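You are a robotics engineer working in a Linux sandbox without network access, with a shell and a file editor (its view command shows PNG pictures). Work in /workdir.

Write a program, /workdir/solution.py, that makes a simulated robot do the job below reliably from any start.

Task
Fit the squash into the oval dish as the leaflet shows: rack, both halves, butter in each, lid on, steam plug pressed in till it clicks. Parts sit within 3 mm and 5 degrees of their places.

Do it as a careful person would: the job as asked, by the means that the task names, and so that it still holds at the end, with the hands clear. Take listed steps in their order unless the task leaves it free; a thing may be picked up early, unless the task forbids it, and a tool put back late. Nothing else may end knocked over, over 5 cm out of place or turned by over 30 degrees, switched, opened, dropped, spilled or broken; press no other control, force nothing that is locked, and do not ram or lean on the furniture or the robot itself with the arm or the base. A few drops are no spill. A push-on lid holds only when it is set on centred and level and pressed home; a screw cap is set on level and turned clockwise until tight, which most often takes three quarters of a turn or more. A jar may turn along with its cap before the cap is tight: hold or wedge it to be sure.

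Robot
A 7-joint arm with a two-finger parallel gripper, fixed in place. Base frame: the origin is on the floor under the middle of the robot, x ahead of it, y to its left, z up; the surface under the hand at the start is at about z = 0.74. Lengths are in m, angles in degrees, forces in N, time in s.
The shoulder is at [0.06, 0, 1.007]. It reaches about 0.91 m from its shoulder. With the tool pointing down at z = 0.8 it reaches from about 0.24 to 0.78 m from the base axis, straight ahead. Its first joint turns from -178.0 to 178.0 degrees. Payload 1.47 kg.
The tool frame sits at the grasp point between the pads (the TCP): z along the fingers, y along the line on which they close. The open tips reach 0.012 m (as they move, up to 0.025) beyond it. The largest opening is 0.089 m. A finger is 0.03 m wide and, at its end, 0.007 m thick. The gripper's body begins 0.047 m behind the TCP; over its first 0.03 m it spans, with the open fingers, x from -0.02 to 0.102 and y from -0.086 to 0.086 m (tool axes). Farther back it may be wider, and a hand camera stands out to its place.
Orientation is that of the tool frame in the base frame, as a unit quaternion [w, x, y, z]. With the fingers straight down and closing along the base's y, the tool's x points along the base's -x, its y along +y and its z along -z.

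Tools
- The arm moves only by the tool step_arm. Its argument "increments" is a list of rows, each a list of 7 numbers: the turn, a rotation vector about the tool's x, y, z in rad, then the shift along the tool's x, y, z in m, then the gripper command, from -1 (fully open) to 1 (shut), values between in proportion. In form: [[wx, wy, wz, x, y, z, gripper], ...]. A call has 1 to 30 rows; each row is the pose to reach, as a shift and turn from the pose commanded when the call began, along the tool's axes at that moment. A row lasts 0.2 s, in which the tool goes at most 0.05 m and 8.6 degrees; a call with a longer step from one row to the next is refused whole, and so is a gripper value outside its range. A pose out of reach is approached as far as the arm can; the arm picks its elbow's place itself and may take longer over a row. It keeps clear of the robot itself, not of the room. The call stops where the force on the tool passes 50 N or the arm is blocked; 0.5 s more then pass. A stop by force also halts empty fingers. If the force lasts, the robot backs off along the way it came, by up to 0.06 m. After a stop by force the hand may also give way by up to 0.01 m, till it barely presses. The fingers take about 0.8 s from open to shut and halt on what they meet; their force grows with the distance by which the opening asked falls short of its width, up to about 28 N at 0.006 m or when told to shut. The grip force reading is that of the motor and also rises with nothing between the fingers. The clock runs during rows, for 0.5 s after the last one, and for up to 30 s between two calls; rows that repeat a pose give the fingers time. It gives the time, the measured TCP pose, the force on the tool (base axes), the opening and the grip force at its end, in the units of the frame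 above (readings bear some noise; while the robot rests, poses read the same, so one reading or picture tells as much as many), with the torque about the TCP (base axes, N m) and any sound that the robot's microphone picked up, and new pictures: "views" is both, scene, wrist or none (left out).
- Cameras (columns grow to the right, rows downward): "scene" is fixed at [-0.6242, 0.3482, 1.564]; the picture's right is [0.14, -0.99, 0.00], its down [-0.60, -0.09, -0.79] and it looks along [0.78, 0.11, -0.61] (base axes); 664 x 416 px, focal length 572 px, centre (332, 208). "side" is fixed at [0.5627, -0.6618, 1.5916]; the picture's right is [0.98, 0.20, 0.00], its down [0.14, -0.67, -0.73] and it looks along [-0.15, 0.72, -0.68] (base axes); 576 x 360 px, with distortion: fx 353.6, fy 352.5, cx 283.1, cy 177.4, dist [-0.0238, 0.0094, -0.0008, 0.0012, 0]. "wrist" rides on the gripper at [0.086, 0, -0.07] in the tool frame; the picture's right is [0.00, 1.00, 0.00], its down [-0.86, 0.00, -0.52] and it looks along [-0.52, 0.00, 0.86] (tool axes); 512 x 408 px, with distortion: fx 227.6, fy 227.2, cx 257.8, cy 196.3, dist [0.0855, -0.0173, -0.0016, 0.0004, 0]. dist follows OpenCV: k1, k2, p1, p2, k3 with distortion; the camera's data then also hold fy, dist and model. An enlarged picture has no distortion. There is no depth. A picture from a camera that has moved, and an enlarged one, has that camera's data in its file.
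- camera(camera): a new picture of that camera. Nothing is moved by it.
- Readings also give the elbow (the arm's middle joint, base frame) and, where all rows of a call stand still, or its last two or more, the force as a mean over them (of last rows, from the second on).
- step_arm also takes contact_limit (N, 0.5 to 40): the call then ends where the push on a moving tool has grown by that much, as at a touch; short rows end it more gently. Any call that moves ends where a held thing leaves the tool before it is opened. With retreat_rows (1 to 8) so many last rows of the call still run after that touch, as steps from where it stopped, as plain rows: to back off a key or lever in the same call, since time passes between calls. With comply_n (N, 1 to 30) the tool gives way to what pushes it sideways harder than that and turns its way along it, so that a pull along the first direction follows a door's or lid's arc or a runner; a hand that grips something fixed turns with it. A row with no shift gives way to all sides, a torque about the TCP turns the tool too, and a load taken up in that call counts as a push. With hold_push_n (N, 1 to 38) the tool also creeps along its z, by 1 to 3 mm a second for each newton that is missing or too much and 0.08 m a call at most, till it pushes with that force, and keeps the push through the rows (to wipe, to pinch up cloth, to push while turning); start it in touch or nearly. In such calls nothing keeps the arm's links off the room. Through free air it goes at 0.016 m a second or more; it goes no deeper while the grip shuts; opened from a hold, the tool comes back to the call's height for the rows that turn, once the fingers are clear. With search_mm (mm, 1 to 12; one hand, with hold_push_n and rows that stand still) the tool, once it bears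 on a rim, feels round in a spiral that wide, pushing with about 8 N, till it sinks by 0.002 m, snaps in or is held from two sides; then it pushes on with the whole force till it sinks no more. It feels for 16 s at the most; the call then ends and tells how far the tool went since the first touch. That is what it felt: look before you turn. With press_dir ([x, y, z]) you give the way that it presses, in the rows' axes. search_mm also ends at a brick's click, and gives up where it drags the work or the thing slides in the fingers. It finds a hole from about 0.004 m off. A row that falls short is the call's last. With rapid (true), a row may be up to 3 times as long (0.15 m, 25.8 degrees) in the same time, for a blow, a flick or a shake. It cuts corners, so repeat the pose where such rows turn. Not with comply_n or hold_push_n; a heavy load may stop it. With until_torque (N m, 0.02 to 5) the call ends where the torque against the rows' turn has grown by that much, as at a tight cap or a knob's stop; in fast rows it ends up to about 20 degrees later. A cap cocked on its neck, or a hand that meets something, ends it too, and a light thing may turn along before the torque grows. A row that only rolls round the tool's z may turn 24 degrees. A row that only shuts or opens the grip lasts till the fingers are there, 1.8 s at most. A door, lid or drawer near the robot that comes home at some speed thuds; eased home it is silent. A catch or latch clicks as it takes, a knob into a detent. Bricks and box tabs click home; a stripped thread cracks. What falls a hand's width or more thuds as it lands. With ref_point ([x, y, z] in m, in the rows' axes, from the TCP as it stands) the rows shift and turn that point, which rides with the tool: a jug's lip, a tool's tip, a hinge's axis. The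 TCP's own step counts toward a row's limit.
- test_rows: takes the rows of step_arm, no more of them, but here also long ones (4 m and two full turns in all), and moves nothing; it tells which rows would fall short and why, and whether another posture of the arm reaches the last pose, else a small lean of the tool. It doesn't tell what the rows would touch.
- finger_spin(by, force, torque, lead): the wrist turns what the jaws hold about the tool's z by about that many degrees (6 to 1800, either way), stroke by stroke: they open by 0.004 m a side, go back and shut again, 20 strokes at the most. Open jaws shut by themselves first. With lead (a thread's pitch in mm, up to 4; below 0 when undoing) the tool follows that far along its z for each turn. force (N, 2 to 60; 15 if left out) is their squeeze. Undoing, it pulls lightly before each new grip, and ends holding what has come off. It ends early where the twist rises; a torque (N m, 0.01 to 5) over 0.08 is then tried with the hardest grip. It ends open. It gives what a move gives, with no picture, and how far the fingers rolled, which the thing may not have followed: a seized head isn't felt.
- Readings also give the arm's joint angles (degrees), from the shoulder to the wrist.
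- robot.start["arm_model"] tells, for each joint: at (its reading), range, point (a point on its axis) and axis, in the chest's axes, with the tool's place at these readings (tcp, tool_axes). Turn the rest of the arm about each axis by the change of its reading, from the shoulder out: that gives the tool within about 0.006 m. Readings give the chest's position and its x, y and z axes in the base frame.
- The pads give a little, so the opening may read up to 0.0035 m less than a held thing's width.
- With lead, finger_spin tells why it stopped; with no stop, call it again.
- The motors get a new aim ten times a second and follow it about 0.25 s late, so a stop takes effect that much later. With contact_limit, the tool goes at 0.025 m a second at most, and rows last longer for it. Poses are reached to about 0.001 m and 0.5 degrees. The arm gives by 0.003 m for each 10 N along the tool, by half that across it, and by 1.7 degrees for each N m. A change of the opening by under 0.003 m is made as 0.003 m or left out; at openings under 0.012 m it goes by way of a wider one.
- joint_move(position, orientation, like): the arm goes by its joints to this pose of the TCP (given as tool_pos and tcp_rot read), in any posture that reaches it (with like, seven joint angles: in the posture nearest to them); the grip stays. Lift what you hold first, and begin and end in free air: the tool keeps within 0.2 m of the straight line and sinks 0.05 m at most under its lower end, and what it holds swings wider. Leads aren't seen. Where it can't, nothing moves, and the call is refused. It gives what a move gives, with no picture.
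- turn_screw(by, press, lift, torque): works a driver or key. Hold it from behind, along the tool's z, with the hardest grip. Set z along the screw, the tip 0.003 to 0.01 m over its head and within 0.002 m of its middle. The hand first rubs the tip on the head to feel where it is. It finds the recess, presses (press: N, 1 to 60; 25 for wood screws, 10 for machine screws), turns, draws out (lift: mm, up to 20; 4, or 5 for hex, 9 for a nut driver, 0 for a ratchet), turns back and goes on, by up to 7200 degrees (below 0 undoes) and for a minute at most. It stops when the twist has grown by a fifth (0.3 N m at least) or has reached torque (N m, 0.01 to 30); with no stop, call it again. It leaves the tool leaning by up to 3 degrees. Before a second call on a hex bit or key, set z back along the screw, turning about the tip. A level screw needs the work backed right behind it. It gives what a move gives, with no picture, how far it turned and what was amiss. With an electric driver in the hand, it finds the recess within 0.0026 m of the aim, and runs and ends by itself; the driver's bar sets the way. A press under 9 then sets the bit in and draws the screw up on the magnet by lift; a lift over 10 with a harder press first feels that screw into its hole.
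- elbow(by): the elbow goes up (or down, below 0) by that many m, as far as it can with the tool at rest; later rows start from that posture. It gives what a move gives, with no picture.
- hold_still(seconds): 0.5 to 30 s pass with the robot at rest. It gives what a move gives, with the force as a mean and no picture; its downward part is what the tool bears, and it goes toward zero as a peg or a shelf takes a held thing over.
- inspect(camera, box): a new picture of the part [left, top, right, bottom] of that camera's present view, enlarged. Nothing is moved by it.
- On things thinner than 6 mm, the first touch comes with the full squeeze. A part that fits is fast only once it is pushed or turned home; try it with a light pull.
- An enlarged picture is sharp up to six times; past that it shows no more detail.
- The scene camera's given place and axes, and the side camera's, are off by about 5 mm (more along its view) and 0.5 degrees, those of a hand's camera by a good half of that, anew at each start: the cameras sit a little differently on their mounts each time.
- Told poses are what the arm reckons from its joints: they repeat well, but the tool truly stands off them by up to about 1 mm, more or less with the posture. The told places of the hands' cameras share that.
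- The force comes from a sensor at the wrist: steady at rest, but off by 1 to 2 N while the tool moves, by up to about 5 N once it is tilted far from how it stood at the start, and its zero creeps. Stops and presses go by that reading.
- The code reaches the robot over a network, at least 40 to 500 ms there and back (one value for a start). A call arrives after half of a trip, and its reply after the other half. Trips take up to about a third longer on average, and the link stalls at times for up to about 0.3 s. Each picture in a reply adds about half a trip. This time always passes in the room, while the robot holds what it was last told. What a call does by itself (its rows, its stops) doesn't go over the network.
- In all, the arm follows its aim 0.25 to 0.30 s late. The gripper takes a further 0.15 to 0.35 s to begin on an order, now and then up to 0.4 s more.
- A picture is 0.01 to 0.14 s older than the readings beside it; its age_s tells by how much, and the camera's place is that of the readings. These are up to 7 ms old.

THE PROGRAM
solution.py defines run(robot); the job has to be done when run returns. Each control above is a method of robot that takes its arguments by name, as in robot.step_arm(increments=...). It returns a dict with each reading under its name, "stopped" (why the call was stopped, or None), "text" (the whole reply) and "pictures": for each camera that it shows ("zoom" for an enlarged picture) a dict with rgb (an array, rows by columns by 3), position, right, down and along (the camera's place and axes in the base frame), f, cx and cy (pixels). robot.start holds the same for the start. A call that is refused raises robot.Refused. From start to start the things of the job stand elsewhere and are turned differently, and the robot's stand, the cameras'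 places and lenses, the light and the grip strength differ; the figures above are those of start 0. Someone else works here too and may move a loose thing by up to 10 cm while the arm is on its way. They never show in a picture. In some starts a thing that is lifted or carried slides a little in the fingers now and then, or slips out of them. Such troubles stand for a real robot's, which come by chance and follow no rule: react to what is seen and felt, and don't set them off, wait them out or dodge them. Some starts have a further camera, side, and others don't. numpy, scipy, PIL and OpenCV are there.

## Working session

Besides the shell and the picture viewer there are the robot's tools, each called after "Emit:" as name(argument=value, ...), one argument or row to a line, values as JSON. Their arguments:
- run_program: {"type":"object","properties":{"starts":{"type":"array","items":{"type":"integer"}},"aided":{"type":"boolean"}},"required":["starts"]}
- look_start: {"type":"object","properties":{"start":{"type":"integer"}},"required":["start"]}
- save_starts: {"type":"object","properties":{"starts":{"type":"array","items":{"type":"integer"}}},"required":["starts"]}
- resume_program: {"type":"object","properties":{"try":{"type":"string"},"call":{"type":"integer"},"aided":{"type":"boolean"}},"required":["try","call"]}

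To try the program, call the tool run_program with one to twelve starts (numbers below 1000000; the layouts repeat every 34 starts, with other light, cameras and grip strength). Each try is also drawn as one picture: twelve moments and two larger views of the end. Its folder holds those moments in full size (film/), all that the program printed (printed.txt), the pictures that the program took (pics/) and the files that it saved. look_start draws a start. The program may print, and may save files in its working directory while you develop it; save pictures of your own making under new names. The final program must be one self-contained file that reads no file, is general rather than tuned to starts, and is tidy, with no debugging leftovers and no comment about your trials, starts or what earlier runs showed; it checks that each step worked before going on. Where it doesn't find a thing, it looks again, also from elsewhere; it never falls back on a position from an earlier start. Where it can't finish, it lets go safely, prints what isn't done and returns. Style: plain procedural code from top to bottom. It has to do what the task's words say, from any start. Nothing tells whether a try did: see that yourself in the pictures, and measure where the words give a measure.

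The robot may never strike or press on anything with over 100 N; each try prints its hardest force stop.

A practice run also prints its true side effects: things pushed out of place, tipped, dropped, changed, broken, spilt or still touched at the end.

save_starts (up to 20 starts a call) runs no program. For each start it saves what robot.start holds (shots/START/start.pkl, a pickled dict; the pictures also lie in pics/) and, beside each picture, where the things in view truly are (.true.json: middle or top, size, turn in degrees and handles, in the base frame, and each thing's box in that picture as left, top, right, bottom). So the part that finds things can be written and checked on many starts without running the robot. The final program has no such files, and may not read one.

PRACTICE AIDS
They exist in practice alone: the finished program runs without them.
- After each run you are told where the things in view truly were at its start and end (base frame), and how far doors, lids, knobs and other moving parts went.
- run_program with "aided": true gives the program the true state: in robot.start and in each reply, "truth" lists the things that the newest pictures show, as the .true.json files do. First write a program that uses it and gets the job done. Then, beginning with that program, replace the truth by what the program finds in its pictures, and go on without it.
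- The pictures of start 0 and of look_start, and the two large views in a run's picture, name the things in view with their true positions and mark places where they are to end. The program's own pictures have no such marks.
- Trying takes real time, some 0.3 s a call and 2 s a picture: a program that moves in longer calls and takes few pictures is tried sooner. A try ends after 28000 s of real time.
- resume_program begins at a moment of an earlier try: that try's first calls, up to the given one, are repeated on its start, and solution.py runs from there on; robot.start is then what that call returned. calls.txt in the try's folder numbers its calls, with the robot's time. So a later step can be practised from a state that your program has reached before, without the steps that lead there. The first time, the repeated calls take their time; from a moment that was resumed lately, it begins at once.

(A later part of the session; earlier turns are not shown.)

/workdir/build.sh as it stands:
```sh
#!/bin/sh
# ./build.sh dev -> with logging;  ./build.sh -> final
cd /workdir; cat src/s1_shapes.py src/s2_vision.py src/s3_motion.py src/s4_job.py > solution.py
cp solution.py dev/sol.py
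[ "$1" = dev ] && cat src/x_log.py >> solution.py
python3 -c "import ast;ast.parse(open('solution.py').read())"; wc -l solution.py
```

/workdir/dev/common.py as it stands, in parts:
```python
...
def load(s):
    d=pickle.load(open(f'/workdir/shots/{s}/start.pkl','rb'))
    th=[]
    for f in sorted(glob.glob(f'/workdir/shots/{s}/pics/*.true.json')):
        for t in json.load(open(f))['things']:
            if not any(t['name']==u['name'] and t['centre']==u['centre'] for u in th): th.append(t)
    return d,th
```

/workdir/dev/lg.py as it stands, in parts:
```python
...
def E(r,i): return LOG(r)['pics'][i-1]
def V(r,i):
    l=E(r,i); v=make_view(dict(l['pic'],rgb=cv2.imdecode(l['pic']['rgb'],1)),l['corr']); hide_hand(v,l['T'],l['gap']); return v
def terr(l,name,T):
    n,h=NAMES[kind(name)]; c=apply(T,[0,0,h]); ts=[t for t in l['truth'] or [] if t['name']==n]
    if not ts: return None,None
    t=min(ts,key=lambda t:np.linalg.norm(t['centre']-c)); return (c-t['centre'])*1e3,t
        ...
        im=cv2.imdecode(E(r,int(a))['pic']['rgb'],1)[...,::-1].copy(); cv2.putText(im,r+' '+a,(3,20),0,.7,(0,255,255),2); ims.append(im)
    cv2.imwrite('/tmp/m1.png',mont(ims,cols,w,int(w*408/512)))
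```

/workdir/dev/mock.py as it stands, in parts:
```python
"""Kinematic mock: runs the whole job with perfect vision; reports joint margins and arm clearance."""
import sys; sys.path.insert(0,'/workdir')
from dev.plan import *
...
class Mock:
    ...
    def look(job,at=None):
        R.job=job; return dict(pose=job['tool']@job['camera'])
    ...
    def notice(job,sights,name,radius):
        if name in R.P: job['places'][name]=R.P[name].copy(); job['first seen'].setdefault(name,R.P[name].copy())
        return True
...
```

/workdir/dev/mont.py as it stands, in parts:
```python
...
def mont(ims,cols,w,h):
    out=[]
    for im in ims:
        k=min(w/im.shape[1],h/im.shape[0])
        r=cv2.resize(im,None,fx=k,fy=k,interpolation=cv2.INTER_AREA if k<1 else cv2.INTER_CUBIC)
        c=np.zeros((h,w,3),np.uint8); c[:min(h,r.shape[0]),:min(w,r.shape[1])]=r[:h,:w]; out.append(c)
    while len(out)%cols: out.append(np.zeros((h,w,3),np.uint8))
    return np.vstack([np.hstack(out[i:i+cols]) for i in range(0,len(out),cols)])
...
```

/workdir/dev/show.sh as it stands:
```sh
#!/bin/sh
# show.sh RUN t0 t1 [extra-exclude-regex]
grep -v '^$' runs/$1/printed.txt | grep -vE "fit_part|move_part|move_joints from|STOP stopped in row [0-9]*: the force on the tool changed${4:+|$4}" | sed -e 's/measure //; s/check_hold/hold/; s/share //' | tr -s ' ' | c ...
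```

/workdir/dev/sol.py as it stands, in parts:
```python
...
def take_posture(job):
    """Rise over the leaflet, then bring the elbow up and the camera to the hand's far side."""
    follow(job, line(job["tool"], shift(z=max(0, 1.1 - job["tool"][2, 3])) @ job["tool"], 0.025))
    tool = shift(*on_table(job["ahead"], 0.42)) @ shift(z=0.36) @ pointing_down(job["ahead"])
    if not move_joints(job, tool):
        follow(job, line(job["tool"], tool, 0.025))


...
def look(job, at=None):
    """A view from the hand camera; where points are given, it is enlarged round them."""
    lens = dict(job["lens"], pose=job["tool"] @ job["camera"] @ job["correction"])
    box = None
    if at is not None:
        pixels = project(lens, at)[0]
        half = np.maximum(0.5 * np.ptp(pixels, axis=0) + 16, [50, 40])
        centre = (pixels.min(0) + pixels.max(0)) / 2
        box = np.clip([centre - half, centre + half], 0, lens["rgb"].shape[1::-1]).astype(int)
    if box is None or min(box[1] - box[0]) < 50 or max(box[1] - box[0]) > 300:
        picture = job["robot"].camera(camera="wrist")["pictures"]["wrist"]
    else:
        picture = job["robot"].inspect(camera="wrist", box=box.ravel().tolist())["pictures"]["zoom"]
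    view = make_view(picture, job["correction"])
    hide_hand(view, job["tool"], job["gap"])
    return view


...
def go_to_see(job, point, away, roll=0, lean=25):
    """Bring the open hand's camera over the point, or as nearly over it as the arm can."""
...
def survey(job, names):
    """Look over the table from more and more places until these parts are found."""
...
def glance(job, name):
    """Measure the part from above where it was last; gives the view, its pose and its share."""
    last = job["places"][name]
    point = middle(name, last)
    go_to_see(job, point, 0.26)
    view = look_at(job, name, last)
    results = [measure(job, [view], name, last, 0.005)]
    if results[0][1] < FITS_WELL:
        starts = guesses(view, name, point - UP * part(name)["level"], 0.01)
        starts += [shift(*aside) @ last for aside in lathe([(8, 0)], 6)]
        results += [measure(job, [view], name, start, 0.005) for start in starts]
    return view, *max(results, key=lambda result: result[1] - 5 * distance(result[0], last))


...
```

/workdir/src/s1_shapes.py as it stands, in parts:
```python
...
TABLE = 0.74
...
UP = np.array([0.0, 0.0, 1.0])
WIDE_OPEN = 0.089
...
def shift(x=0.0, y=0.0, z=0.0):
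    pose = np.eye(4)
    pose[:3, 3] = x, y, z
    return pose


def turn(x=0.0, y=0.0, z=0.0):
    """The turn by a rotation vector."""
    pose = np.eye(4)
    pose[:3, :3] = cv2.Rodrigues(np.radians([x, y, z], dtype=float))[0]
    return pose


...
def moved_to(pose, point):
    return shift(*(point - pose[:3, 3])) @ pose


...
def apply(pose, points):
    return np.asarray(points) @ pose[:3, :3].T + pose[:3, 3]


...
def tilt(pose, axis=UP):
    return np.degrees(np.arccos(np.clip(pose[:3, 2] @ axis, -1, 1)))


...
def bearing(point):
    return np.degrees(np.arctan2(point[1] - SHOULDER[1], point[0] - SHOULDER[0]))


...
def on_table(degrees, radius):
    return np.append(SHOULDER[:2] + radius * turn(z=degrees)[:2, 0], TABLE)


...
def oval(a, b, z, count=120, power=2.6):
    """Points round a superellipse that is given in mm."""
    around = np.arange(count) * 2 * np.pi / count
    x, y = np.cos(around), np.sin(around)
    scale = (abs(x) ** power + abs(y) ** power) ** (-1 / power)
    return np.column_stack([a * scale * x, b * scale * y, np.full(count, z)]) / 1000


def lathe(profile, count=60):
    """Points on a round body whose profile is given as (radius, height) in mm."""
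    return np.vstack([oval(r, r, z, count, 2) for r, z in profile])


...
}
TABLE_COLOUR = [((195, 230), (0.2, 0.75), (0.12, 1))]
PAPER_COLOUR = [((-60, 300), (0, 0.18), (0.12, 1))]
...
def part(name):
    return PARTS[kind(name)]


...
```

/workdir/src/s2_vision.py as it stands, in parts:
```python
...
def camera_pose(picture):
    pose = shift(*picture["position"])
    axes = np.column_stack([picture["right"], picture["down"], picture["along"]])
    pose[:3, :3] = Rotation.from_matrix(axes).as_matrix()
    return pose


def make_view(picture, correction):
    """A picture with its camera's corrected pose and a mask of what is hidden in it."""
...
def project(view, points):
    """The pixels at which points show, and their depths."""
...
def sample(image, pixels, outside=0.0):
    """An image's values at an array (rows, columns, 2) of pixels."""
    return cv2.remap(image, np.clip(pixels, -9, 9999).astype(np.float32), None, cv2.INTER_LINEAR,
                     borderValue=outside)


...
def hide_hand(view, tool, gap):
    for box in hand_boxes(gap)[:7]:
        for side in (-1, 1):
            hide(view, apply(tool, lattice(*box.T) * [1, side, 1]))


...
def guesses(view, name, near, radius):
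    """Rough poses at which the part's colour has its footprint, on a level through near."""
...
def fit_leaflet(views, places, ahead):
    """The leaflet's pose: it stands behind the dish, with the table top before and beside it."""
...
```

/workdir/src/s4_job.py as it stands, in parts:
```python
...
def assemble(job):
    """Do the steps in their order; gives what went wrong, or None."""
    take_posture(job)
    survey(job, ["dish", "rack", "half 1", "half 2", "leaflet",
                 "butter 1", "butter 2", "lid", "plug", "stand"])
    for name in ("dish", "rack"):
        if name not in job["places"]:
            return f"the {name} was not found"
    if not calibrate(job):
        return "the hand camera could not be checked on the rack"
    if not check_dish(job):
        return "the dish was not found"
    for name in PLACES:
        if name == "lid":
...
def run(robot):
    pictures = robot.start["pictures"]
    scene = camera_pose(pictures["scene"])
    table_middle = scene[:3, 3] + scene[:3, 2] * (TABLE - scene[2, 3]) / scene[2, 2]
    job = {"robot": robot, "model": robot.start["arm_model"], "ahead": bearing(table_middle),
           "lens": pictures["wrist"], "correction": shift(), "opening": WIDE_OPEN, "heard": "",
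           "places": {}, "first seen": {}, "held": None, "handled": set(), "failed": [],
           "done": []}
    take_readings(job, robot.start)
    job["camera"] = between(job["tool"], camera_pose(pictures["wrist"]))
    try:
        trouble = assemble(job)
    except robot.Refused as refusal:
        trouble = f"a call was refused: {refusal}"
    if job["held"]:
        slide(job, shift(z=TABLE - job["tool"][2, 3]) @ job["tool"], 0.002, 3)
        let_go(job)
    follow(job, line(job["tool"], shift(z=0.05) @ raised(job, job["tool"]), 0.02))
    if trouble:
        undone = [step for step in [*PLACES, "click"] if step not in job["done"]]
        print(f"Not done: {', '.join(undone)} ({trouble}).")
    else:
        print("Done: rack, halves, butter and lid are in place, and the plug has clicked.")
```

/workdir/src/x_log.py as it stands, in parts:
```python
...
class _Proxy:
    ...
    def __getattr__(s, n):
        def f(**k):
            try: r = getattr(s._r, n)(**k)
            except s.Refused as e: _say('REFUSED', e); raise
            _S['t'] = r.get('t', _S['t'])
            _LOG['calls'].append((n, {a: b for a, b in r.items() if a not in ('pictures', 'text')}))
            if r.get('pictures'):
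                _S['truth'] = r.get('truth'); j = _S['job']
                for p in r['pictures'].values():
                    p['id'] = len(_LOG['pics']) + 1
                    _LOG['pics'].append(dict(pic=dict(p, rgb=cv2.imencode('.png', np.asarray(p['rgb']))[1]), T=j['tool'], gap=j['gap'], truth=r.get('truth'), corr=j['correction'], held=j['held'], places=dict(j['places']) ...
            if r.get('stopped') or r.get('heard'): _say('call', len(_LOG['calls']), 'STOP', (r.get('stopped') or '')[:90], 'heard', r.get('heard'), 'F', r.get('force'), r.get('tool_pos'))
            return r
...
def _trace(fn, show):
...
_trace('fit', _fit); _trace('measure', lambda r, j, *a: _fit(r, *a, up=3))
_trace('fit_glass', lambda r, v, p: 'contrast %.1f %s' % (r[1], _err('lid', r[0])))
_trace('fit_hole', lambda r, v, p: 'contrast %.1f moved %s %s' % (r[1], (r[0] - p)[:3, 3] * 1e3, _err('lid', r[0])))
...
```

Emit:
save_starts(
  starts=[80,81,82,83,84,85,86,87,88,89,90,91,92,93,94,95,96,97,98,99],
)

```text
shots/80: start.pkl, pics/000_scene.true.json, pics/000_wrist.true.json, pics/000_side.true.json
shots/81: start.pkl, pics/000_scene.true.json, pics/000_wrist.true.json, pics/000_side.true.json
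shots/82: start.pkl, pics/000_scene.true.json, pics/000_wrist.true.json, pics/000_side.true.json
shots/83: start.pkl, pics/000_scene.true.json, pics/000_wrist.true.json, pics/000_side.true.json
shots/84: start.pkl, pics/000_scene.true.json, pics/000_wrist.true.json, pics/000_side.true.json
shots/85: start.pkl, pics/000_scene.true.json, pics/000_wrist.true.json, pics/000_side.true.json
shots/86: start.pkl, pics/000_scene.true.json, pics/000_wrist.true.json, pics/000_side.true.json
shots/87: start.pkl, pics/000_scene.true.json, pics/000_wrist.true.json, pics/000_side.true.json
shots/88: start.pkl, pics/000_scene.true.json, pics/000_wrist.true.json, pics/000_side.true.json
shots/89: start.pkl, pics/000_scene.true.json, pics/000_wrist.true.json, pics/000_side.true.json
shots/90: start.pkl, pics/000_scene.true.json, pics/000_wrist.true.json, pics/000_side.true.json
shots/91: start.pkl, pics/000_scene.true.json, pics/000_wrist.true.json, pics/000_side.true.json
shots/92: start.pkl, pics/000_scene.true.json, pics/000_wrist.true.json, pics/000_side.true.json
shots/93: start.pkl, pics/000_scene.true.json, pics/000_wrist.true.json, pics/000_side.true.json
shots/94: start.pkl, pics/000_scene.true.json, pics/000_wrist.true.json, pics/000_side.true.json
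shots/95: start.pkl, pics/000_scene.true.json, pics/000_wrist.true.json, pics/000_side.true.json
shots/96: start.pkl, pics/000_scene.true.json, pics/000_wrist.true.json, pics/000_side.true.json
shots/97: start.pkl, pics/000_scene.true.json, pics/000_wrist.true.json, pics/000_side.true.json
shots/98: start.pkl, pics/000_scene.true.json, pics/000_wrist.true.json, pics/000_side.true.json
shots/99: start.pkl, pics/000_scene.true.json, pics/000_wrist.true.json, pics/000_side.true.json
```

Emit:
save_starts(
  starts=[100,101,102,103,104,105,106,107,108,109,110,111,112,113,114,115,116,117,118,119],
)

```text
shots/100: start.pkl, pics/000_scene.true.json, pics/000_wrist.true.json, pics/000_side.true.json
shots/101: start.pkl, pics/000_scene.true.json, pics/000_wrist.true.json, pics/000_side.true.json
shots/102: start.pkl, pics/000_scene.true.json, pics/000_wrist.true.json, pics/000_side.true.json
shots/103: start.pkl, pics/000_scene.true.json, pics/000_wrist.true.json, pics/000_side.true.json
shots/104: start.pkl, pics/000_scene.true.json, pics/000_wrist.true.json, pics/000_side.true.json
shots/105: start.pkl, pics/000_scene.true.json, pics/000_wrist.true.json, pics/000_side.true.json
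shots/106: start.pkl, pics/000_scene.true.json, pics/000_wrist.true.json, pics/000_side.true.json
shots/107: start.pkl, pics/000_scene.true.json, pics/000_wrist.true.json, pics/000_side.true.json
shots/108: start.pkl, pics/000_scene.true.json, pics/000_wrist.true.json, pics/000_side.true.json
shots/109: start.pkl, pics/000_scene.true.json, pics/000_wrist.true.json, pics/000_side.true.json
shots/110: start.pkl, pics/000_scene.true.json, pics/000_wrist.true.json, pics/000_side.true.json
shots/111: start.pkl, pics/000_scene.true.json, pics/000_wrist.true.json, pics/000_side.true.json
shots/112: start.pkl, pics/000_scene.true.json, pics/000_wrist.true.json, pics/000_side.true.json
shots/113: start.pkl, pics/000_scene.true.json, pics/000_wrist.true.json, pics/000_side.true.json
shots/114: start.pkl, pics/000_scene.true.json, pics/000_wrist.true.json, pics/000_side.true.json
shots/115: start.pkl, pics/000_scene.true.json, pics/000_wrist.true.json, pics/000_side.true.json
shots/116: start.pkl, pics/000_scene.true.json, pics/000_wrist.true.json, pics/000_side.true.json
shots/117: start.pkl, pics/000_scene.true.json, pics/000_wrist.true.json, pics/000_side.true.json
shots/118: start.pkl, pics/000_scene.true.json, pics/000_wrist.true.json, pics/000_side.true.json
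shots/119: start.pkl, pics/000_scene.true.json, pics/000_wrist.true.json, pics/000_side.true.json
```

```bash
cd /workdir; cat > /tmp/a.py <<'EOF'
import sys; sys.path.insert(0,'/workdir')
from dev.mont import *
ims=[]
for s in range(120):
    im=cv2.imread(f'shots/{s}/pics/000_wrist.png')[:330]; cv2.putText(im,str(s),(3,50),0,2,(0,255,255),5); ims.append(im)
cv2.imwrite('/tmp/m1.png',mont(ims,10,160,103))
EOF
python3 /tmp/a.py
```

```text
(no output)
```

View /tmp/m1.png

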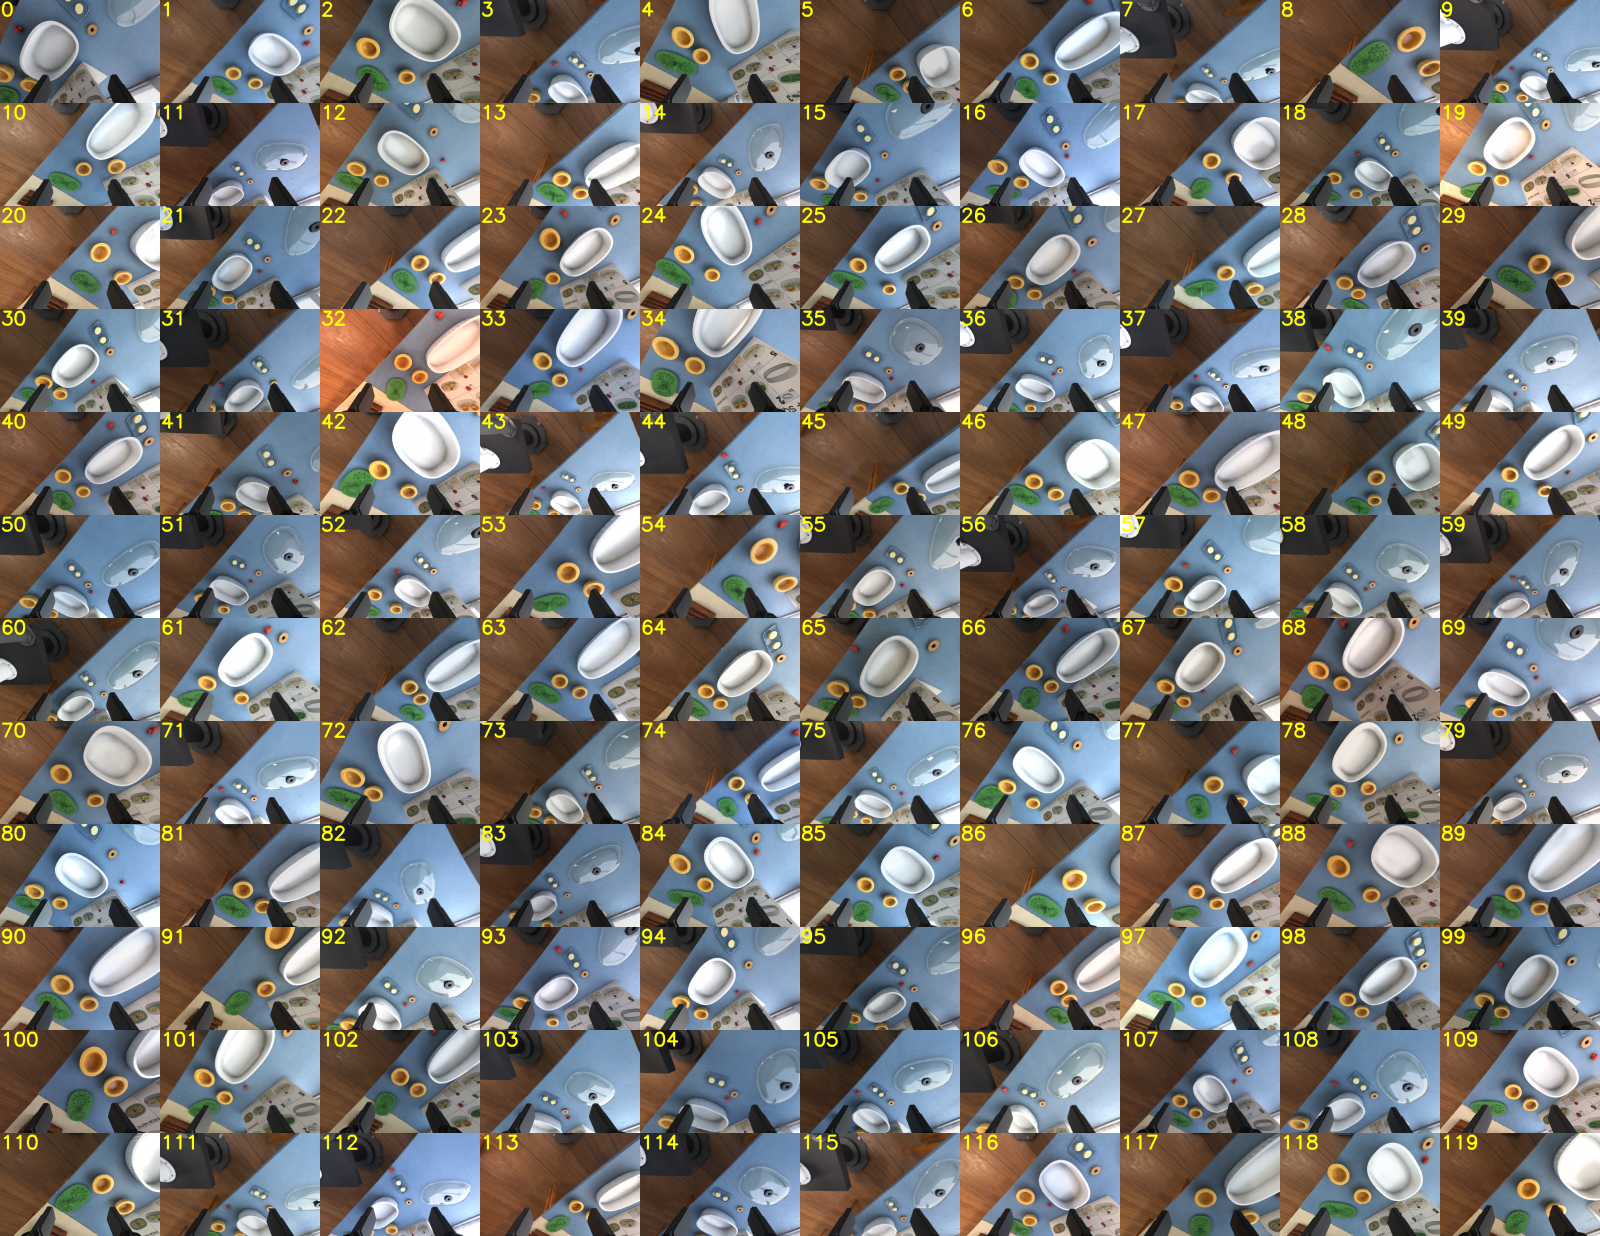

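```bash
cd /workdir; export OMP_NUM_THREADS=1; cat dev/ed.py
cat > dev/wb.py <<'EOF'
from dev.lg import *
import os, dev.lg
def white(v):
    pale=(v['hsv'][...,1]<.35)&(v['hsv'][...,2]<.97)&(v['hidden']==0)
    pale[int(.75*len(pale)):]=False
    c=v['rgb'][pale]; b=c.min(1)
    return np.median(c[b>np.percentile(b,85)],0)
runs=sorted(os.path.basename(os.path.dirname(p)) for p in glob.glob('runs/01[3-9]*/log.pkl'))
keep={}
for r in runs:
    if r.startswith('014'): continue
    keep[r]=[E(r,i) for i in range(1,5)]
    l=E(r,2); v=V(r,2)
    t=[t for t in l['truth'] if t['name']=='oval dish'][0]; D=shift(*t['centre'][:2],TABLE)@turn(z=t['yaw'])
    def col(pts):
        px=project(v,apply(D,pts))[0][None]; c=sample(v['rgb'],px)[0]; h=sample(v['hidden'],px,1)[0]; return np.median(c[h==0],0)
    fl=col(oval(80,45,6))
    f=lambda c:'%3.0f %.2f %.2f'%(c[1]*255,c[0]/c[1],c[2]/c[1])
    print('%-12s'%r,'floor',f(fl),'| white',f(white(v)))
    dev.lg._c.clear()
pickle.dump(keep,open('dev/first4.pkl','wb'))
EOF
python3 -m dev.wb | awk '{d=$4-$9; e=$5-$10; if (d*d>0.0006||e*e>0.0006||/32/) print}'
```

```text
import glob
def rep(old,new,cnt=1):
    hits=[f for f in sorted(glob.glob('/workdir/src/s[1-4]*.py'))+['/workdir/src/x_log.py'] if old in open(f).read()]
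    assert len(hits)==1,(hits,old)
    s=open(hits[0]).read(); assert s.count(old)==cnt,(s.count(old),old)
    open(hits[0],'w').write(s.replace(old,new))
def fn(name,new):
    hits=[f for f in sorted(glob.glob('/workdir/src/s[1-4]*.py')) if '\ndef %s('%name in open(f).read()]
    assert len(hits)==1,name
    s=open(hits[0]).read(); a=s.index('\ndef %s('%name)+1; b=s.find('\n\n\n',a)
    s=s[:a]+(new.strip('\n')+(s[b:] if b>0 else '\n') if new else s[b+3:])
    open(hits[0],'w').write(s)
015_start10  floor 202 0.94 1.05 | white 211 0.97 1.03
015_start12  floor 202 1.00 0.96 | white 195 1.01 0.99
016_start19  floor 230 1.03 0.94 | white 201 1.13 0.90
016_start20  floor 221 1.00 1.00 | white 208 0.99 1.03
016_start21  floor 190 0.94 1.03 | white 193 0.95 1.06
016_start23  floor 193 1.02 1.00 | white 192 1.00 1.05
017_start26  floor 186 1.01 0.99 | white 179 1.00 1.03
017_start28  floor 160 0.98 1.05 | white 169 1.00 1.02
017_start29  floor 161 1.03 1.00 | white 156 1.00 1.01
017_start32  floor 206 1.23 0.91 | white 171 1.11 1.05
017_start6   floor 170 0.95 1.09 | white 195 0.90 1.10
```

```bash
cd /workdir; W=170 sh dev/show.sh 017_start33 255 400 'fit_held|butter' | head -60
```

```text
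 258.9 locate dish pics [50] 1.00 [359.5 341.7 776.9] tilt 0.0 ERR [-0.5 -0.3 -0.1] ttilt 0 dyaw -0.5
 281.2 hold True pic 56 gap 0.0264 [165.8 466. 839. ] tilt 0.2 ERR [-0.2 0. -0. ] ttilt 0 inhand [ 0.6 -1. 36. ]
 285.4 hold True pic 57 gap 0.0264 [407.3 302.3 835.9] tilt 0.2 ERR [0.3 0.3 0.9] ttilt 0 inhand [ 0.6 -0.9 38.5]
 289.5 hold True pic 59 gap 0.0264 [407.3 302.7 798.4] tilt 0.2 ERR [0.3 0.7 0.4] ttilt 0 inhand [ 0.6 -0.9 38.5]
 294.0 set_down True off [0.2 0.2 0.1] F [-0.4 -0.2 0.1] [49.6, 12.2, -8.6, 129.2, 2.4, 39.4, -5.8]
 302.4 locate dish pics [60] 1.00 [359.8 341.6 777. ] tilt 0.0 ERR [-0.2 -0.4 -0. ] ttilt 0 dyaw -0.5
 307.8 locate half 1 pics [62] 0.96 [312. 381.7 783. ] tilt 0.0 ERR [-0. -0.3 0. ] ttilt 0
 307.8 in_place half 1 True off [-0. 0.6 0.1]
 310.7 locate half 2 pics [63] 0.97 [407.6 302.6 783. ] tilt 0.0 ERR [ 0.6 -0.4 0. ] ttilt 0
 310.7 in_place half 2 True off [0. 0.5 0.1]
 323.2 locate lid pics [66] 0.76 [ 63.2 659.4 770.3] tilt 0.0 ERR [0.2 0.4 0.3] ttilt 0 dyaw 4.0
 323.2 locate lid pics [66] 0.76 [ 63.2 659.4 770.3] tilt 0.0 ERR [0.2 0.4 0.3] ttilt 0 dyaw 50.0
 323.2 locate lid pics [66] 0.76 [ 63.2 659.4 770.3] tilt 0.0 ERR [0.2 0.4 0.3] ttilt 0 dyaw 4.0
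 323.2 locate lid pics [66] 0.85 [ 63.2 659.4 770.3] tilt 0.0 ERR [0.2 0.4 0.3] ttilt 0 dyaw 4.0
 323.2 locate lid pics [66] 0.20 [ 60.1 661.5 770.3] tilt 0.0 ERR [-2.9 2.5 0.3] ttilt 0 dyaw 4.0
 323.2 locate lid pics [66] 0.12 [ 49.8 656.9 770.3] tilt 0.0 ERR [-13.2 -2.1 0.3] ttilt 0 dyaw 4.0
 323.2 locate lid pics [66] 0.13 [ 52.7 650.5 770.3] tilt 0.0 ERR [-10.3 -8.5 0.3] ttilt 0 dyaw 4.0
 323.2 locate lid pics [66] 0.76 [ 63.2 659.4 770.3] tilt 0.0 ERR [0.2 0.4 0.3] ttilt 0 dyaw 4.0
 323.2 fit_glass contrast 6.5 [ 63.2 659.4 770.3] tilt 0.0 ERR [0.2 0.4 0.3] ttilt 0 dyaw 0.5
 323.2 in_place lid False off [-296.6 317.8 -67. ]
 323.2 plan_move lid take [ 63.2 659.4 808.4] lean 0 roll -19 put [359.8 341.6 875.3] lean 0 roll 32 w 39
 330.3 take lid pics [66, 68] 0.76 [ 63.3 659.2 770.3] tilt 0.0 ERR [0.3 0.2 0.3] ttilt 0 dyaw 0.5
 333.8 take lid pics [66, 69] 0.76 [ 63.2 659. 770.4] tilt 0.0 ERR [ 0.2 -0. 0.4] ttilt 0 dyaw 0.5
 333.8 fit take lid pics [69] 0.76 [ 63.2 658.5 770.3] tilt 0.0 ERR [ 0.2 -0.5 0.3] ttilt 0 dyaw 0.5
 336.8 fit take lid pics [70] 0.77 [ 62.6 658.6 770.3] tilt 0.0 ERR [ 0.6 -0.4 0.3] ttilt 0 dyaw 0.5
 336.8 take lid True gap 0.0384 grip 27.7 call 175 [82.2, 47.6, 11.1, 74.2, -9.2, 59.1, 23.7]
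 340.0 hold True pic 71 gap 0.0384 [ 61.7 659.1 859.5] tilt 0.1 ERR [-1.3 0.1 -0.5] ttilt 0 dyaw 0.5 inhand [ 0.6 -0.7 68.7]
 346.4 hold True pic 72 gap 0.0384 [359.7 341.8 859.6] tilt 0.2 ERR [-0.3 -0.2 -0.4] ttilt 0 dyaw 0.1 inhand [ 0.6 -0.7 68.7]
 349.5 hold True pic 74 gap 0.0384 [359.8 341.2 849.6] tilt 0.2 ERR [-0.2 0.2 -0.4] ttilt 0 dyaw 0.6 inhand [ 0.6 -0.7 68.7]
 354.4 set_down True off [0.4 0.5 0.2] F [-0.1 0. -3.3] [46.1, 4.3, 2.5, 127.9, -0.2, 48.1, -32.2]
 363.4 locate lid pics [75] 0.90 [360.4 342.1 837.3] tilt 0.0 ERR [0.4 0.1 0.3] ttilt 0 dyaw 0.5
 363.4 locate lid pics [75] 0.90 [360.4 342.2 837.3] tilt 0.0 ERR [0.4 0.2 0.3] ttilt 0 dyaw 40.0
 363.4 locate lid pics [75] 0.90 [360.4 342.1 837.3] tilt 0.0 ERR [0.4 0.1 0.3] ttilt 0 dyaw 0.5
 372.0 locate lid pics [78] 0.90 [360.3 342. 837.3] tilt 0.0 ERR [ 0.3 -0. 0.3] ttilt 0 dyaw 40.0
 372.0 in_place lid False off [ 0.2 -0.1 0. ]
 372.0 plan_move lid take [360.3 342. 875.4] lean 0 roll 26 put [360.1 342.1 875.3] lean 0 roll -13 w 39
 378.5 take lid pics [78, 79] 0.90 [360.5 341.8 837.3] tilt 0.0 ERR [ 0.5 -0.2 0.3] ttilt 0 dyaw 40.0
 382.0 take lid pics [78, 80] 0.89 [360.4 341.8 837.3] tilt 0.0 ERR [ 0.4 -0.2 0.3] ttilt 0 dyaw 40.0
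 382.0 fit take lid pics [80] 0.94 [360.4 341.5 837.3] tilt 0.0 ERR [ 0.4 -0.5 0.3] ttilt 0 dyaw 40.0
 385.0 fit take lid pics [81] 1.00 [359.9 341.4 837.3] tilt 0.0 ERR [-0.1 -0.6 0.3] ttilt 0 dyaw 40.0
 385.0 take lid True gap 0.0372 grip 27.9 call 202 [42.6, 4.3, 6.2, 127.9, -1.0, 47.9, -25.3]
 387.0 hold True pic 82 gap 0.0372 [359.2 341.1 859.4] tilt 0.2 ERR [ 0.2 -0.9 -0.6] ttilt 0 dyaw 39.1 inhand [ 0.1 -0.9 68.1]
 390.3 hold True pic 83 gap 0.0369 [360.1 342.9 861.2] tilt 0.1 ERR [ 0.1 -0.1 0.2] ttilt 0 dyaw 38.0 inhand [ 0.1 -0.9 68.1]
 393.4 hold True pic 85 gap 0.0369 [360.4 341.7 848.5] tilt 0.3 ERR [ 0.4 0.7 -0.5] ttilt 0 dyaw 38.5 inhand [ 0.1 -0.9 68.1]
```

```bash
cd /workdir; export OMP_NUM_THREADS=1; cat > /tmp/a.py <<'EOF'
import sys; sys.path.insert(0,'/workdir')
from dev.lg import *
K=pickle.load(open('dev/first4.pkl','rb'))
def VV(l):
    v=make_view(dict(l['pic'],rgb=cv2.imdecode(l['pic']['rgb'],1)),l['corr']); hide_hand(v,l['T'],l['gap']); return v
def white(v):
    m=(v['hsv'][...,1]<.35)&(v['hidden']==0); m[int(.75*len(m)):]=False
    c=v['rgb'][m]; b=c.mean(1)
    return np.median(c[b>np.percentile(b,70)],0)
def table(v):
    m=(v['hsv'][...,2]>.2)&(v['hidden']==0); m[int(.75*len(m)):]=False
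    c=v['rgb'][m]; b=c[:,2]/(c[:,0]+c[:,1]+1e-3)
    return np.median(c[b>np.percentile(b,70)],0)
f=lambda c:'%3.0f %.2f %.2f'%(c[1]*255,c[0]/c[1],c[2]/c[1])
seen=set()
for r,ls in K.items():
    s=r.split('start')[1]
    if s in seen: continue
    seen.add(s)
    v=VV(ls[1]); w=white(v); t=table(v)
    print('%-12s'%r,'white',f(w),'| table',f(t),'| ratio',f(t/w))
EOF
python3 /tmp/a.py
```

```text
013_start1   white 214 0.93 1.07 | table 132 0.74 1.27 | ratio 157 0.80 1.19
013_start13  white 216 0.96 1.15 | table 161 0.79 1.21 | ratio 190 0.82 1.05
013_start2   white 144 0.92 1.06 | table 107 0.78 1.18 | ratio 189 0.85 1.11
013_start3   white 184 0.95 1.07 | table 106 0.77 1.26 | ratio 147 0.81 1.17
013_start7   white 225 0.94 1.04 | table 134 0.75 1.24 | ratio 152 0.80 1.19
013_start8   white 149 0.93 1.14 | table 100 0.81 1.23 | ratio 172 0.86 1.08
015_start10  white 203 0.97 1.02 | table 133 0.74 1.24 | ratio 168 0.77 1.22
015_start12  white 170 1.00 1.10 | table 142 0.80 1.15 | ratio 214 0.80 1.04
015_start14  white 160 1.01 1.12 | table 119 0.81 1.19 | ratio 190 0.80 1.07
015_start15  white 219 0.96 1.06 | table 138 0.75 1.27 | ratio 160 0.79 1.20
015_start16  white 219 0.95 1.10 | table 117 0.75 1.34 | ratio 136 0.80 1.22
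015_start17  white 190 0.96 1.06 | table 119 0.77 1.26 | ratio 160 0.80 1.18
015_start5   white 163 0.94 1.05 | table 106 0.76 1.22 | ratio 166 0.81 1.16
016_start18  white 191 0.95 1.03 | table 115 0.76 1.23 | ratio 153 0.80 1.19
016_start19  white 195 1.10 0.92 | table 145 0.85 1.14 | ratio 190 0.77 1.24
016_start20  white 186 0.99 1.08 | table 144 0.80 1.20 | ratio 197 0.80 1.11
016_start21  white 176 0.99 1.08 | table 134 0.74 1.27 | ratio 195 0.74 1.18
016_start22  white 217 0.95 1.04 | table 144 0.78 1.23 | ratio 170 0.82 1.18
016_start23  white 171 0.91 1.15 | table 138 0.81 1.19 | ratio 207 0.89 1.04
017_start24  white 208 0.97 1.02 | table 145 0.77 1.21 | ratio 177 0.79 1.18
017_start25  white 189 0.95 1.06 | table 111 0.76 1.26 | ratio 149 0.80 1.19
017_start26  white 152 1.05 1.16 | table 117 0.80 1.23 | ratio 197 0.76 1.06
017_start27  white 222 0.90 1.08 | table 130 0.71 1.29 | ratio 149 0.79 1.20
017_start28  white 154 1.00 1.04 | table  98 0.79 1.24 | ratio 163 0.79 1.19
017_start29  white 134 1.06 1.14 | table 109 0.81 1.22 | ratio 207 0.76 1.07
017_start30  white 185 0.97 1.06 | table 114 0.77 1.21 | ratio 158 0.79 1.14
017_start31  white 179 0.96 1.06 | table 103 0.76 1.25 | ratio 147 0.79 1.18
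017_start32  white 193 1.23 0.92 | table 160 1.02 1.08 | ratio 211 0.83 1.17
017_start33  white 201 0.94 1.08 | table 110 0.74 1.35 | ratio 139 0.78 1.25
017_start6   white 185 0.90 1.11 | table 100 0.73 1.32 | ratio 137 0.82 1.18
```

```bash
cd /workdir; export OMP_NUM_THREADS=1; cat > /tmp/e.py <<'EOF'
import sys; sys.path.insert(0,'/workdir')
from dev.ed import *
fn('make_view','''
def make_view(picture, correction, gains):
    """A picture with its camera's corrected pose, balanced colours and a mask of what is hidden."""
    rgb = cv2.GaussianBlur(np.asarray(picture["rgb"], np.float32) / 255, (0, 0), 0.7)
    balanced = np.minimum(rgb * np.float32(gains), 1)
    balanced = np.where(rgb > 0.98, balanced.max(2, keepdims=True), balanced)
    hsv = cv2.cvtColor(balanced, cv2.COLOR_RGB2HSV)
    hsv[..., 0] = (hsv[..., 0] + 60) % 360 - 60
    return dict(picture, rgb=rgb, hsv=hsv, pose=camera_pose(picture) @ correction,
                hidden=np.zeros(rgb.shape[:2], np.float32))


def colour_gains(view):
    """The gains that take the light's colour cast out of a view of the blue table top."""
    pixels = view["rgb"][(view["hsv"][..., 2] > 0.2) & (view["hidden"] == 0)]
    blueness = pixels[:, 2] / pixels.sum(1)
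    gains = TABLE_TINT / np.median(pixels[blueness >= np.percentile(blueness, 70)], axis=0)
    return gains / gains.mean()
''')
rep('''TABLE_COLOUR = [''','''TABLE_TINT = np.array([0.77, 1.0, 1.24])    # its red, green and blue in neutral light
TABLE_COLOUR = [''')
rep('make_view(picture, job["correction"])','make_view(picture, job["correction"], job["gains"])')
rep('''    take_posture(job)
    survey(''','''    take_posture(job)
    go_to_see(job, on_table(job["ahead"], 0.58), 0.42)
    job["gains"] = colour_gains(look(job))
    survey(''')
rep('''"lens": pictures["wrist"], "correction": shift(), "opening": WIDE_OPEN, "heard": "",
           "places": {}, "first seen": {}, "held": None, "handled": set(), "failed": [],
           "done": []}''','''"lens": pictures["wrist"], "correction": shift(), "gains": np.ones(3),
           "opening": WIDE_OPEN, "heard": "", "places": {}, "first seen": {}, "held": None,
           "handled": set(), "failed": [], "done": []}''')
rep('''        starts = guesses(view, name, point - UP * part(name)["level"], 0.01)
        starts += [shift(*aside) @ last for aside in lathe([(8, 0)], 6)]
''','''        starts = [moved_to(last, guess[:3, 3]) if name == "lid" else guess
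                  for guess in guesses(view, name, point - UP * part(name)["level"], 0.01)]
        starts += [shift(*aside) @ last for aside in lathe([(8, 0)], 6)]
''')
rep("corr=j['correction'],","corr=j['correction'], gains=j['gains'],")
rep("_trace('fit_glass'","_trace('colour_gains', lambda r, v: '%s' % (r * 100))\n_trace('fit_glass'")
EOF
python3 /tmp/e.py; sed -i "s/1)),l\['corr'\]); hide_hand/1)),l['corr'],l.get('gains',np.ones(3)) if g is None else g); hide_hand/; s/^def V(r,i):/def V(r,i,g=None):/" dev/lg.py; ./build.sh dev; cat dev/mock.py
cat > dev/survtest.py <<'EOF'
from dev.lg import *
K=pickle.load(open('dev/first4.pkl','rb'))
def VV(l,g):
    v=make_view(dict(l['pic'],rgb=cv2.imdecode(l['pic']['rgb'],1)),l['corr'],g); hide_hand(v,l['T'],l['gap']); return v
seen=set()
for r,ls in reversed(K.items()):
    s=r.split('start')[1]
    if s in seen: continue
    seen.add(s)
    if not r.startswith('017'): ls=ls[:3]
    g=colour_gains(VV(ls[1],np.ones(3))); o=''
    for gg in (g,):
        sights=[]
        for l in ls:
            v=VV(l,gg); P=v['pose']; d=P[:3,:3]@np.array([0,-np.sin(.11),np.cos(.11)]); sights.append((v,P[:3,3]+d*(TABLE-P[2,3])/d[2]))
        job={'places':{},'first seen':{},'handled':set(),'ahead':bearing(sights[1][1])}; tr={'truth':[t for l in ls for t in l['truth']]}
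        for n in ["dish", "rack", "half 1", "half 2", "leaflet","butter 1", "butter 2", "lid", "plug", "stand"]:
            if n=='leaflet':
                if 'dish' in job['places']:
                    L=job['places'][n]=fit_leaflet([v for v,_ in sights],job['places'],job['ahead'])
                    t=[t for t in tr['truth'] if 'leaflet' in t['name']]
                    if t:
                        e=np.linalg.norm((apply(L,[0,.0965,0])-t[0]['centre'])[:2])*1e3
                        if e>15: o+=' leaflet %.0f'%e
                continue
            if not notice(job,sights,n,.33): o+=' NO '+n; continue
            e,t=terr(tr,n,job['places'][n])
            if e is not None and (np.linalg.norm(e)>9 or abs(t['tilt']-tilt(job['places'][n]))>10): o+=' BAD %s %s %.0f'%(n,e,tilt(job['places'][n]))
    if o or abs(g-1).max()>.07: print(r,g*100,o,flush=True)
EOF
python3 -m dev.survtest
```

```text
1472 solution.py
"""Kinematic mock: runs the whole job with perfect vision; reports joint margins and arm clearance."""
import sys; sys.path.insert(0,'/workdir')
from dev.plan import *
import dev.sol as S
class Refused(Exception): pass
class Mock:
    Refused=Refused
    def __init__(s,k,seed=None):
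        d=load(k)[0]; s.m=d['arm_model']; s.j=np.array(s.m['at']); s.gap=.089; s.P=mk(k)['places']; s.held=None; s.notes=[]; s.t=0; s.jm=0
        s.start=dict(d,**s.reply()); s.margin=np.full(7,999.); s.room=(9,''); s.arm=9; s.job=None
    def T(s): return arm_pose(s.m,s.j)[0]
    def reply(s,**k):
        T=s.T(); x,y,z,w=Rotation.from_matrix(T[:3,:3]).as_quat()
        return {'tool_pos':T[:3,3],'tcp_rot':[w,x,y,z],'finger_gap':s.gap,'force':[0,0,0],'joint angles':list(s.j),'stopped':None,'heard':'snap',**k}
    def check(s,lim):
        lo,hi=np.transpose(s.m['range']); s.margin=np.minimum(s.margin,np.minimum(s.j-lo,hi-s.j))
        T,_,p=arm_pose(s.m,s.j); L=apply(s.P['leaflet'],part('leaflet')['body'])
        c=clearance(T,s.gap,L)
        if s.job and s.job['held']:
            B=apply(T@s.job['in hand'],part(s.job['held'])['body'][::4]); c=min(c,np.linalg.norm(B[:,None]-L[::2],axis=2).min())
        if c<s.room[0]: s.room=(c,s.job and (s.job['held'],len(s.job['done'])))
        A=np.vstack([np.linspace(p[3],p[5],6),np.linspace(p[5],p[6],3)]); s.arm=min(s.arm,np.linalg.norm(A[:,None]-L,axis=2).min())
    def step_arm(s,increments,views=None,**lim):
        T0=s.T(); lo,hi=np.transpose(s.m['range']); prev=np.zeros(7)
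        assert len(increments)<=30
        for r in np.array(increments):
            assert np.linalg.norm((r-prev)[3:6])<=.05,('long',r,prev)
            assert angle(turn(*np.degrees(r[:3])),turn(*np.degrees(prev[:3])))<=8.6,('turn',r,prev)
            prev=r; tool=T0@shift(*r[3:6])@turn(*np.degrees(r[:3])); s.t+=.2
            for _ in range(6):
                now,axes,points=arm_pose(s.m,s.j)
                miss=np.append(tool[:3,3]-now[:3,3],0.3*now[:3,:3]@np.radians(turn_vector(between(now,tool))))
                if np.linalg.norm(miss)<1e-4: break
                rates=np.hstack([np.cross(axes,now[:3,3]-points),0.3*axes]).T
                s.j=np.clip(s.j+np.degrees(rates.T@np.linalg.solve(rates@rates.T+1e-5*np.eye(6),miss)),lo,hi)
            s.gap=max((1-r[6])/2*.089,s.width if getattr(s,'width',None) else 0); s.check(lim)
            if np.linalg.norm(miss)>.003:
                s.notes.append('SHORT %s %s %s'%(np.round(s.j).astype(int),s.job['held'],len(s.job['done']))); break
        s.t+=.7; return s.reply()
    def joint_move(s,position,orientation,like):
        w,x,y,z=orientation; T=shift(*position); T[:3,:3]=Rotation.from_quat([x,y,z,w]).as_matrix()
        if 180-tilt(T)>60: s.notes.append('jm lean %.0f'%(180-tilt(T))); raise Refused()
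        if abs(s.j[2])>70: s.notes.append('jm from %.0f %s'%(s.j[2],s.job and s.job['held']))
        s.j=np.array(like); s.jm+=1; d=between(s.T(),T); g=s.gap
        s.step_arm([[*np.radians(turn_vector(d)),*d[:3,3],0]]); s.gap=g; return s.reply()
def patch(R):
    def look(job,at=None):
        R.job=job; return dict(pose=job['tool']@job['camera'])
    S.look=look; S.hide=lambda *a:None
    def notice(job,sights,name,radius):
        if name in R.P: job['places'][name]=R.P[name].copy(); job['first seen'].setdefault(name,R.P[name].copy())
        return True
    S.notice=notice; S.fit_leaflet=lambda *a:R.P['leaflet']
    S.measure=lambda job,v,n,*a:(R.P[n].copy() if not part(n)['round'] else tipped_like(R.P[n],a[0]),1)
    S.fit=lambda v,n,st,*a:(st,1); S.fit_glass=lambda v,p:(p,5); S.fit_hole=lambda v,p:(p,5)
    S.match_holes=lambda *a:([0]*20,0); S.fit_mount=lambda sh,r:(shift(),r,.1)
    def take(job,name,plan,o):
        if name in R.push:
            R.push.remove(name); oth=np.vstack([apply(p,part(n)['body']) for n,p in R.P.items() if n!=name])
            for a in R.dirs:
                Q=shift(*(R.far*turn(z=bearing(R.P[name][:3,3])+a)[:3,0]))@R.P[name]; Q[2,3]=TABLE if name[0]=='b' else Q[2,3]
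                if cdist(apply(Q,part(name)['body'])[:,:2],oth[:,:2]).min()>.02:
                    R.P[name]=Q; R.notes.append('%s>%.2f'%(name[0],np.hypot(Q[0,3]-.06,Q[1,3]))); return False
        R.width=plan['width']; return O['take'](job,name,plan,o)
    def let_go(job):
        n=job['held']; P=job['tool']@job['in hand']
        if n=='plug': P[2,3]=TABLE+(.128 if in_dish(job,P) else .011)
        if not in_dish(job,P): R.notes.append('laid '+n)
        R.P[n]=P; R.width=0; O['let_go'](job)
    S.take=take; S.let_go=let_go
O=dict(take=S.take,let_go=S.let_go)
if __name__=='__main__':
    import io,contextlib
    for k in range(int(sys.argv[1]),int(sys.argv[2])):
        R=Mock(k); patch(R); mode=(sys.argv[3:]+[''])[0]; R.push=set(PLACES) if mode else set(); R.far=.09
        R.dirs=[0,30,-30,60,-60] if mode=='out' else np.random.default_rng(k+100*int(mode or 0)).uniform(-180,180,9)
        b=io.StringIO()
        with contextlib.redirect_stdout(b):
            try: S.run(R)
            except AssertionError as e: print('ASSERT',e)
        print(k,b.getvalue().strip()[:70 if 'Done' not in b.getvalue() else 4],'t%.0f jm%d'%(R.t,R.jm),R.margin.astype(int),'room %.0f %s arm %.0f'%(R.room[0]*1e3,R.room[1],R.arm*1e3),' '.join(R.notes[:14]),flush=True)
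017_start6 [105.6 100.1  94.2]  BAD plug [-0.3 -2.8 -9.5] 0
017_start32 [ 78.  103.2 118.7] 
017_start31 [100.9  99.9  99.2]  NO lid
017_start29 [ 96.  101.1 102.9]  BAD butter 2 [640.3  52.1   1. ] 90
017_start25 [101.7 100.   98.2]  BAD plug [-2.6  3.7  2.5] 180
017_start24 [ 98.9  99.3 101.7]  BAD butter 1 [-3.1 -6.6  1. ] 90
016_start19 [ 90.4 100.3 109.3] 
015_start12 [ 94.5  98.7 106.8]  BAD butter 2 [-2.8 -1.6  1. ] 90
013_start3 [100.2 100.5  99.3]  BAD butter 1 [-2.6  1.7  1. ] 90
```

```bash
cd /workdir; export OMP_NUM_THREADS=1; for r in 29 31; do W=170 sh dev/show.sh 017_start$r 0 60 'rack|half|dish' | head -9; done;  python3 -m dev.lg 3 500 017_start29 1 2 4 017_start31 1 2 3
```

```text
 20.4 fit_leaflet [542.1 573. 740. ] yaw -42[([0.541, 0.573, 0.873], -42.0)]
 20.4 fit_glass contrast 5.9 [ 99.1 614.3 763.2] tilt 0.8 ERR [ 0.1 3.3 -6.8] ttilt 0 dyaw 2.0
 20.4 notice lid pics [1] 0.91 [101.2 613.1 770.3] tilt 0.0 ERR [2.2 2.1 0.3] ttilt 0 dyaw 2.0
 20.4 notice plug pics [2] 1.00 [394.1 495.1 751. ] tilt 90.0 ERR [ 4.1 1.1 -0. ] ttilt 90
 20.4 notice stand pics [1] 1.00 [275.1 471.3 747. ] tilt 0.0
 36.5 notice butter 1 pics [6] 0.99 [174.5 368.4 749. ] tilt 0.0 ERR [ 4.5 0.4 -4. ] ttilt 0
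 36.5 notice butter 2 pics [6] 0.99 [174.5 368.4 749. ] tilt 0.0 ERR [ 4.5 0.4 -4. ] ttilt 0
 36.5 notice butter 2 pics [6] 0.97 [141.2 331.7 749. ] tilt 0.0 ERR [ 5.2 0.7 -4. ] ttilt 0
real 478 s cpu 22 s calls 289 pics 105
 20.8 fit_leaflet [664.7 576.9 740. ] yaw -26[([0.666, 0.58, 0.873], -27.0)]
 20.8 notice butter 1 pics [1] 1.00 [139.8 499.1 753. ] tilt 0.0 ERR [ 0.8 -0.9 0. ] ttilt 0
 20.8 notice butter 2 pics [1] 1.00 [139.8 499.1 753. ] tilt 0.0 ERR [ 0.8 -0.9 0. ] ttilt 0
 20.8 notice butter 2 pics [1] 1.00 [177.1 532.9 753. ] tilt 0.0 ERR [ 1.1 -1.1 -0. ] ttilt 0
 20.8 notice plug pics [2] 1.00 [281.8 277.2 751. ] tilt 90.0 ERR [-0.2 -2.8 -0. ] ttilt 90
 20.8 notice stand pics [1] 0.99 [276.7 610.1 747. ] tilt 0.0
real 598 s cpu 26 s calls 341 pics 126
```

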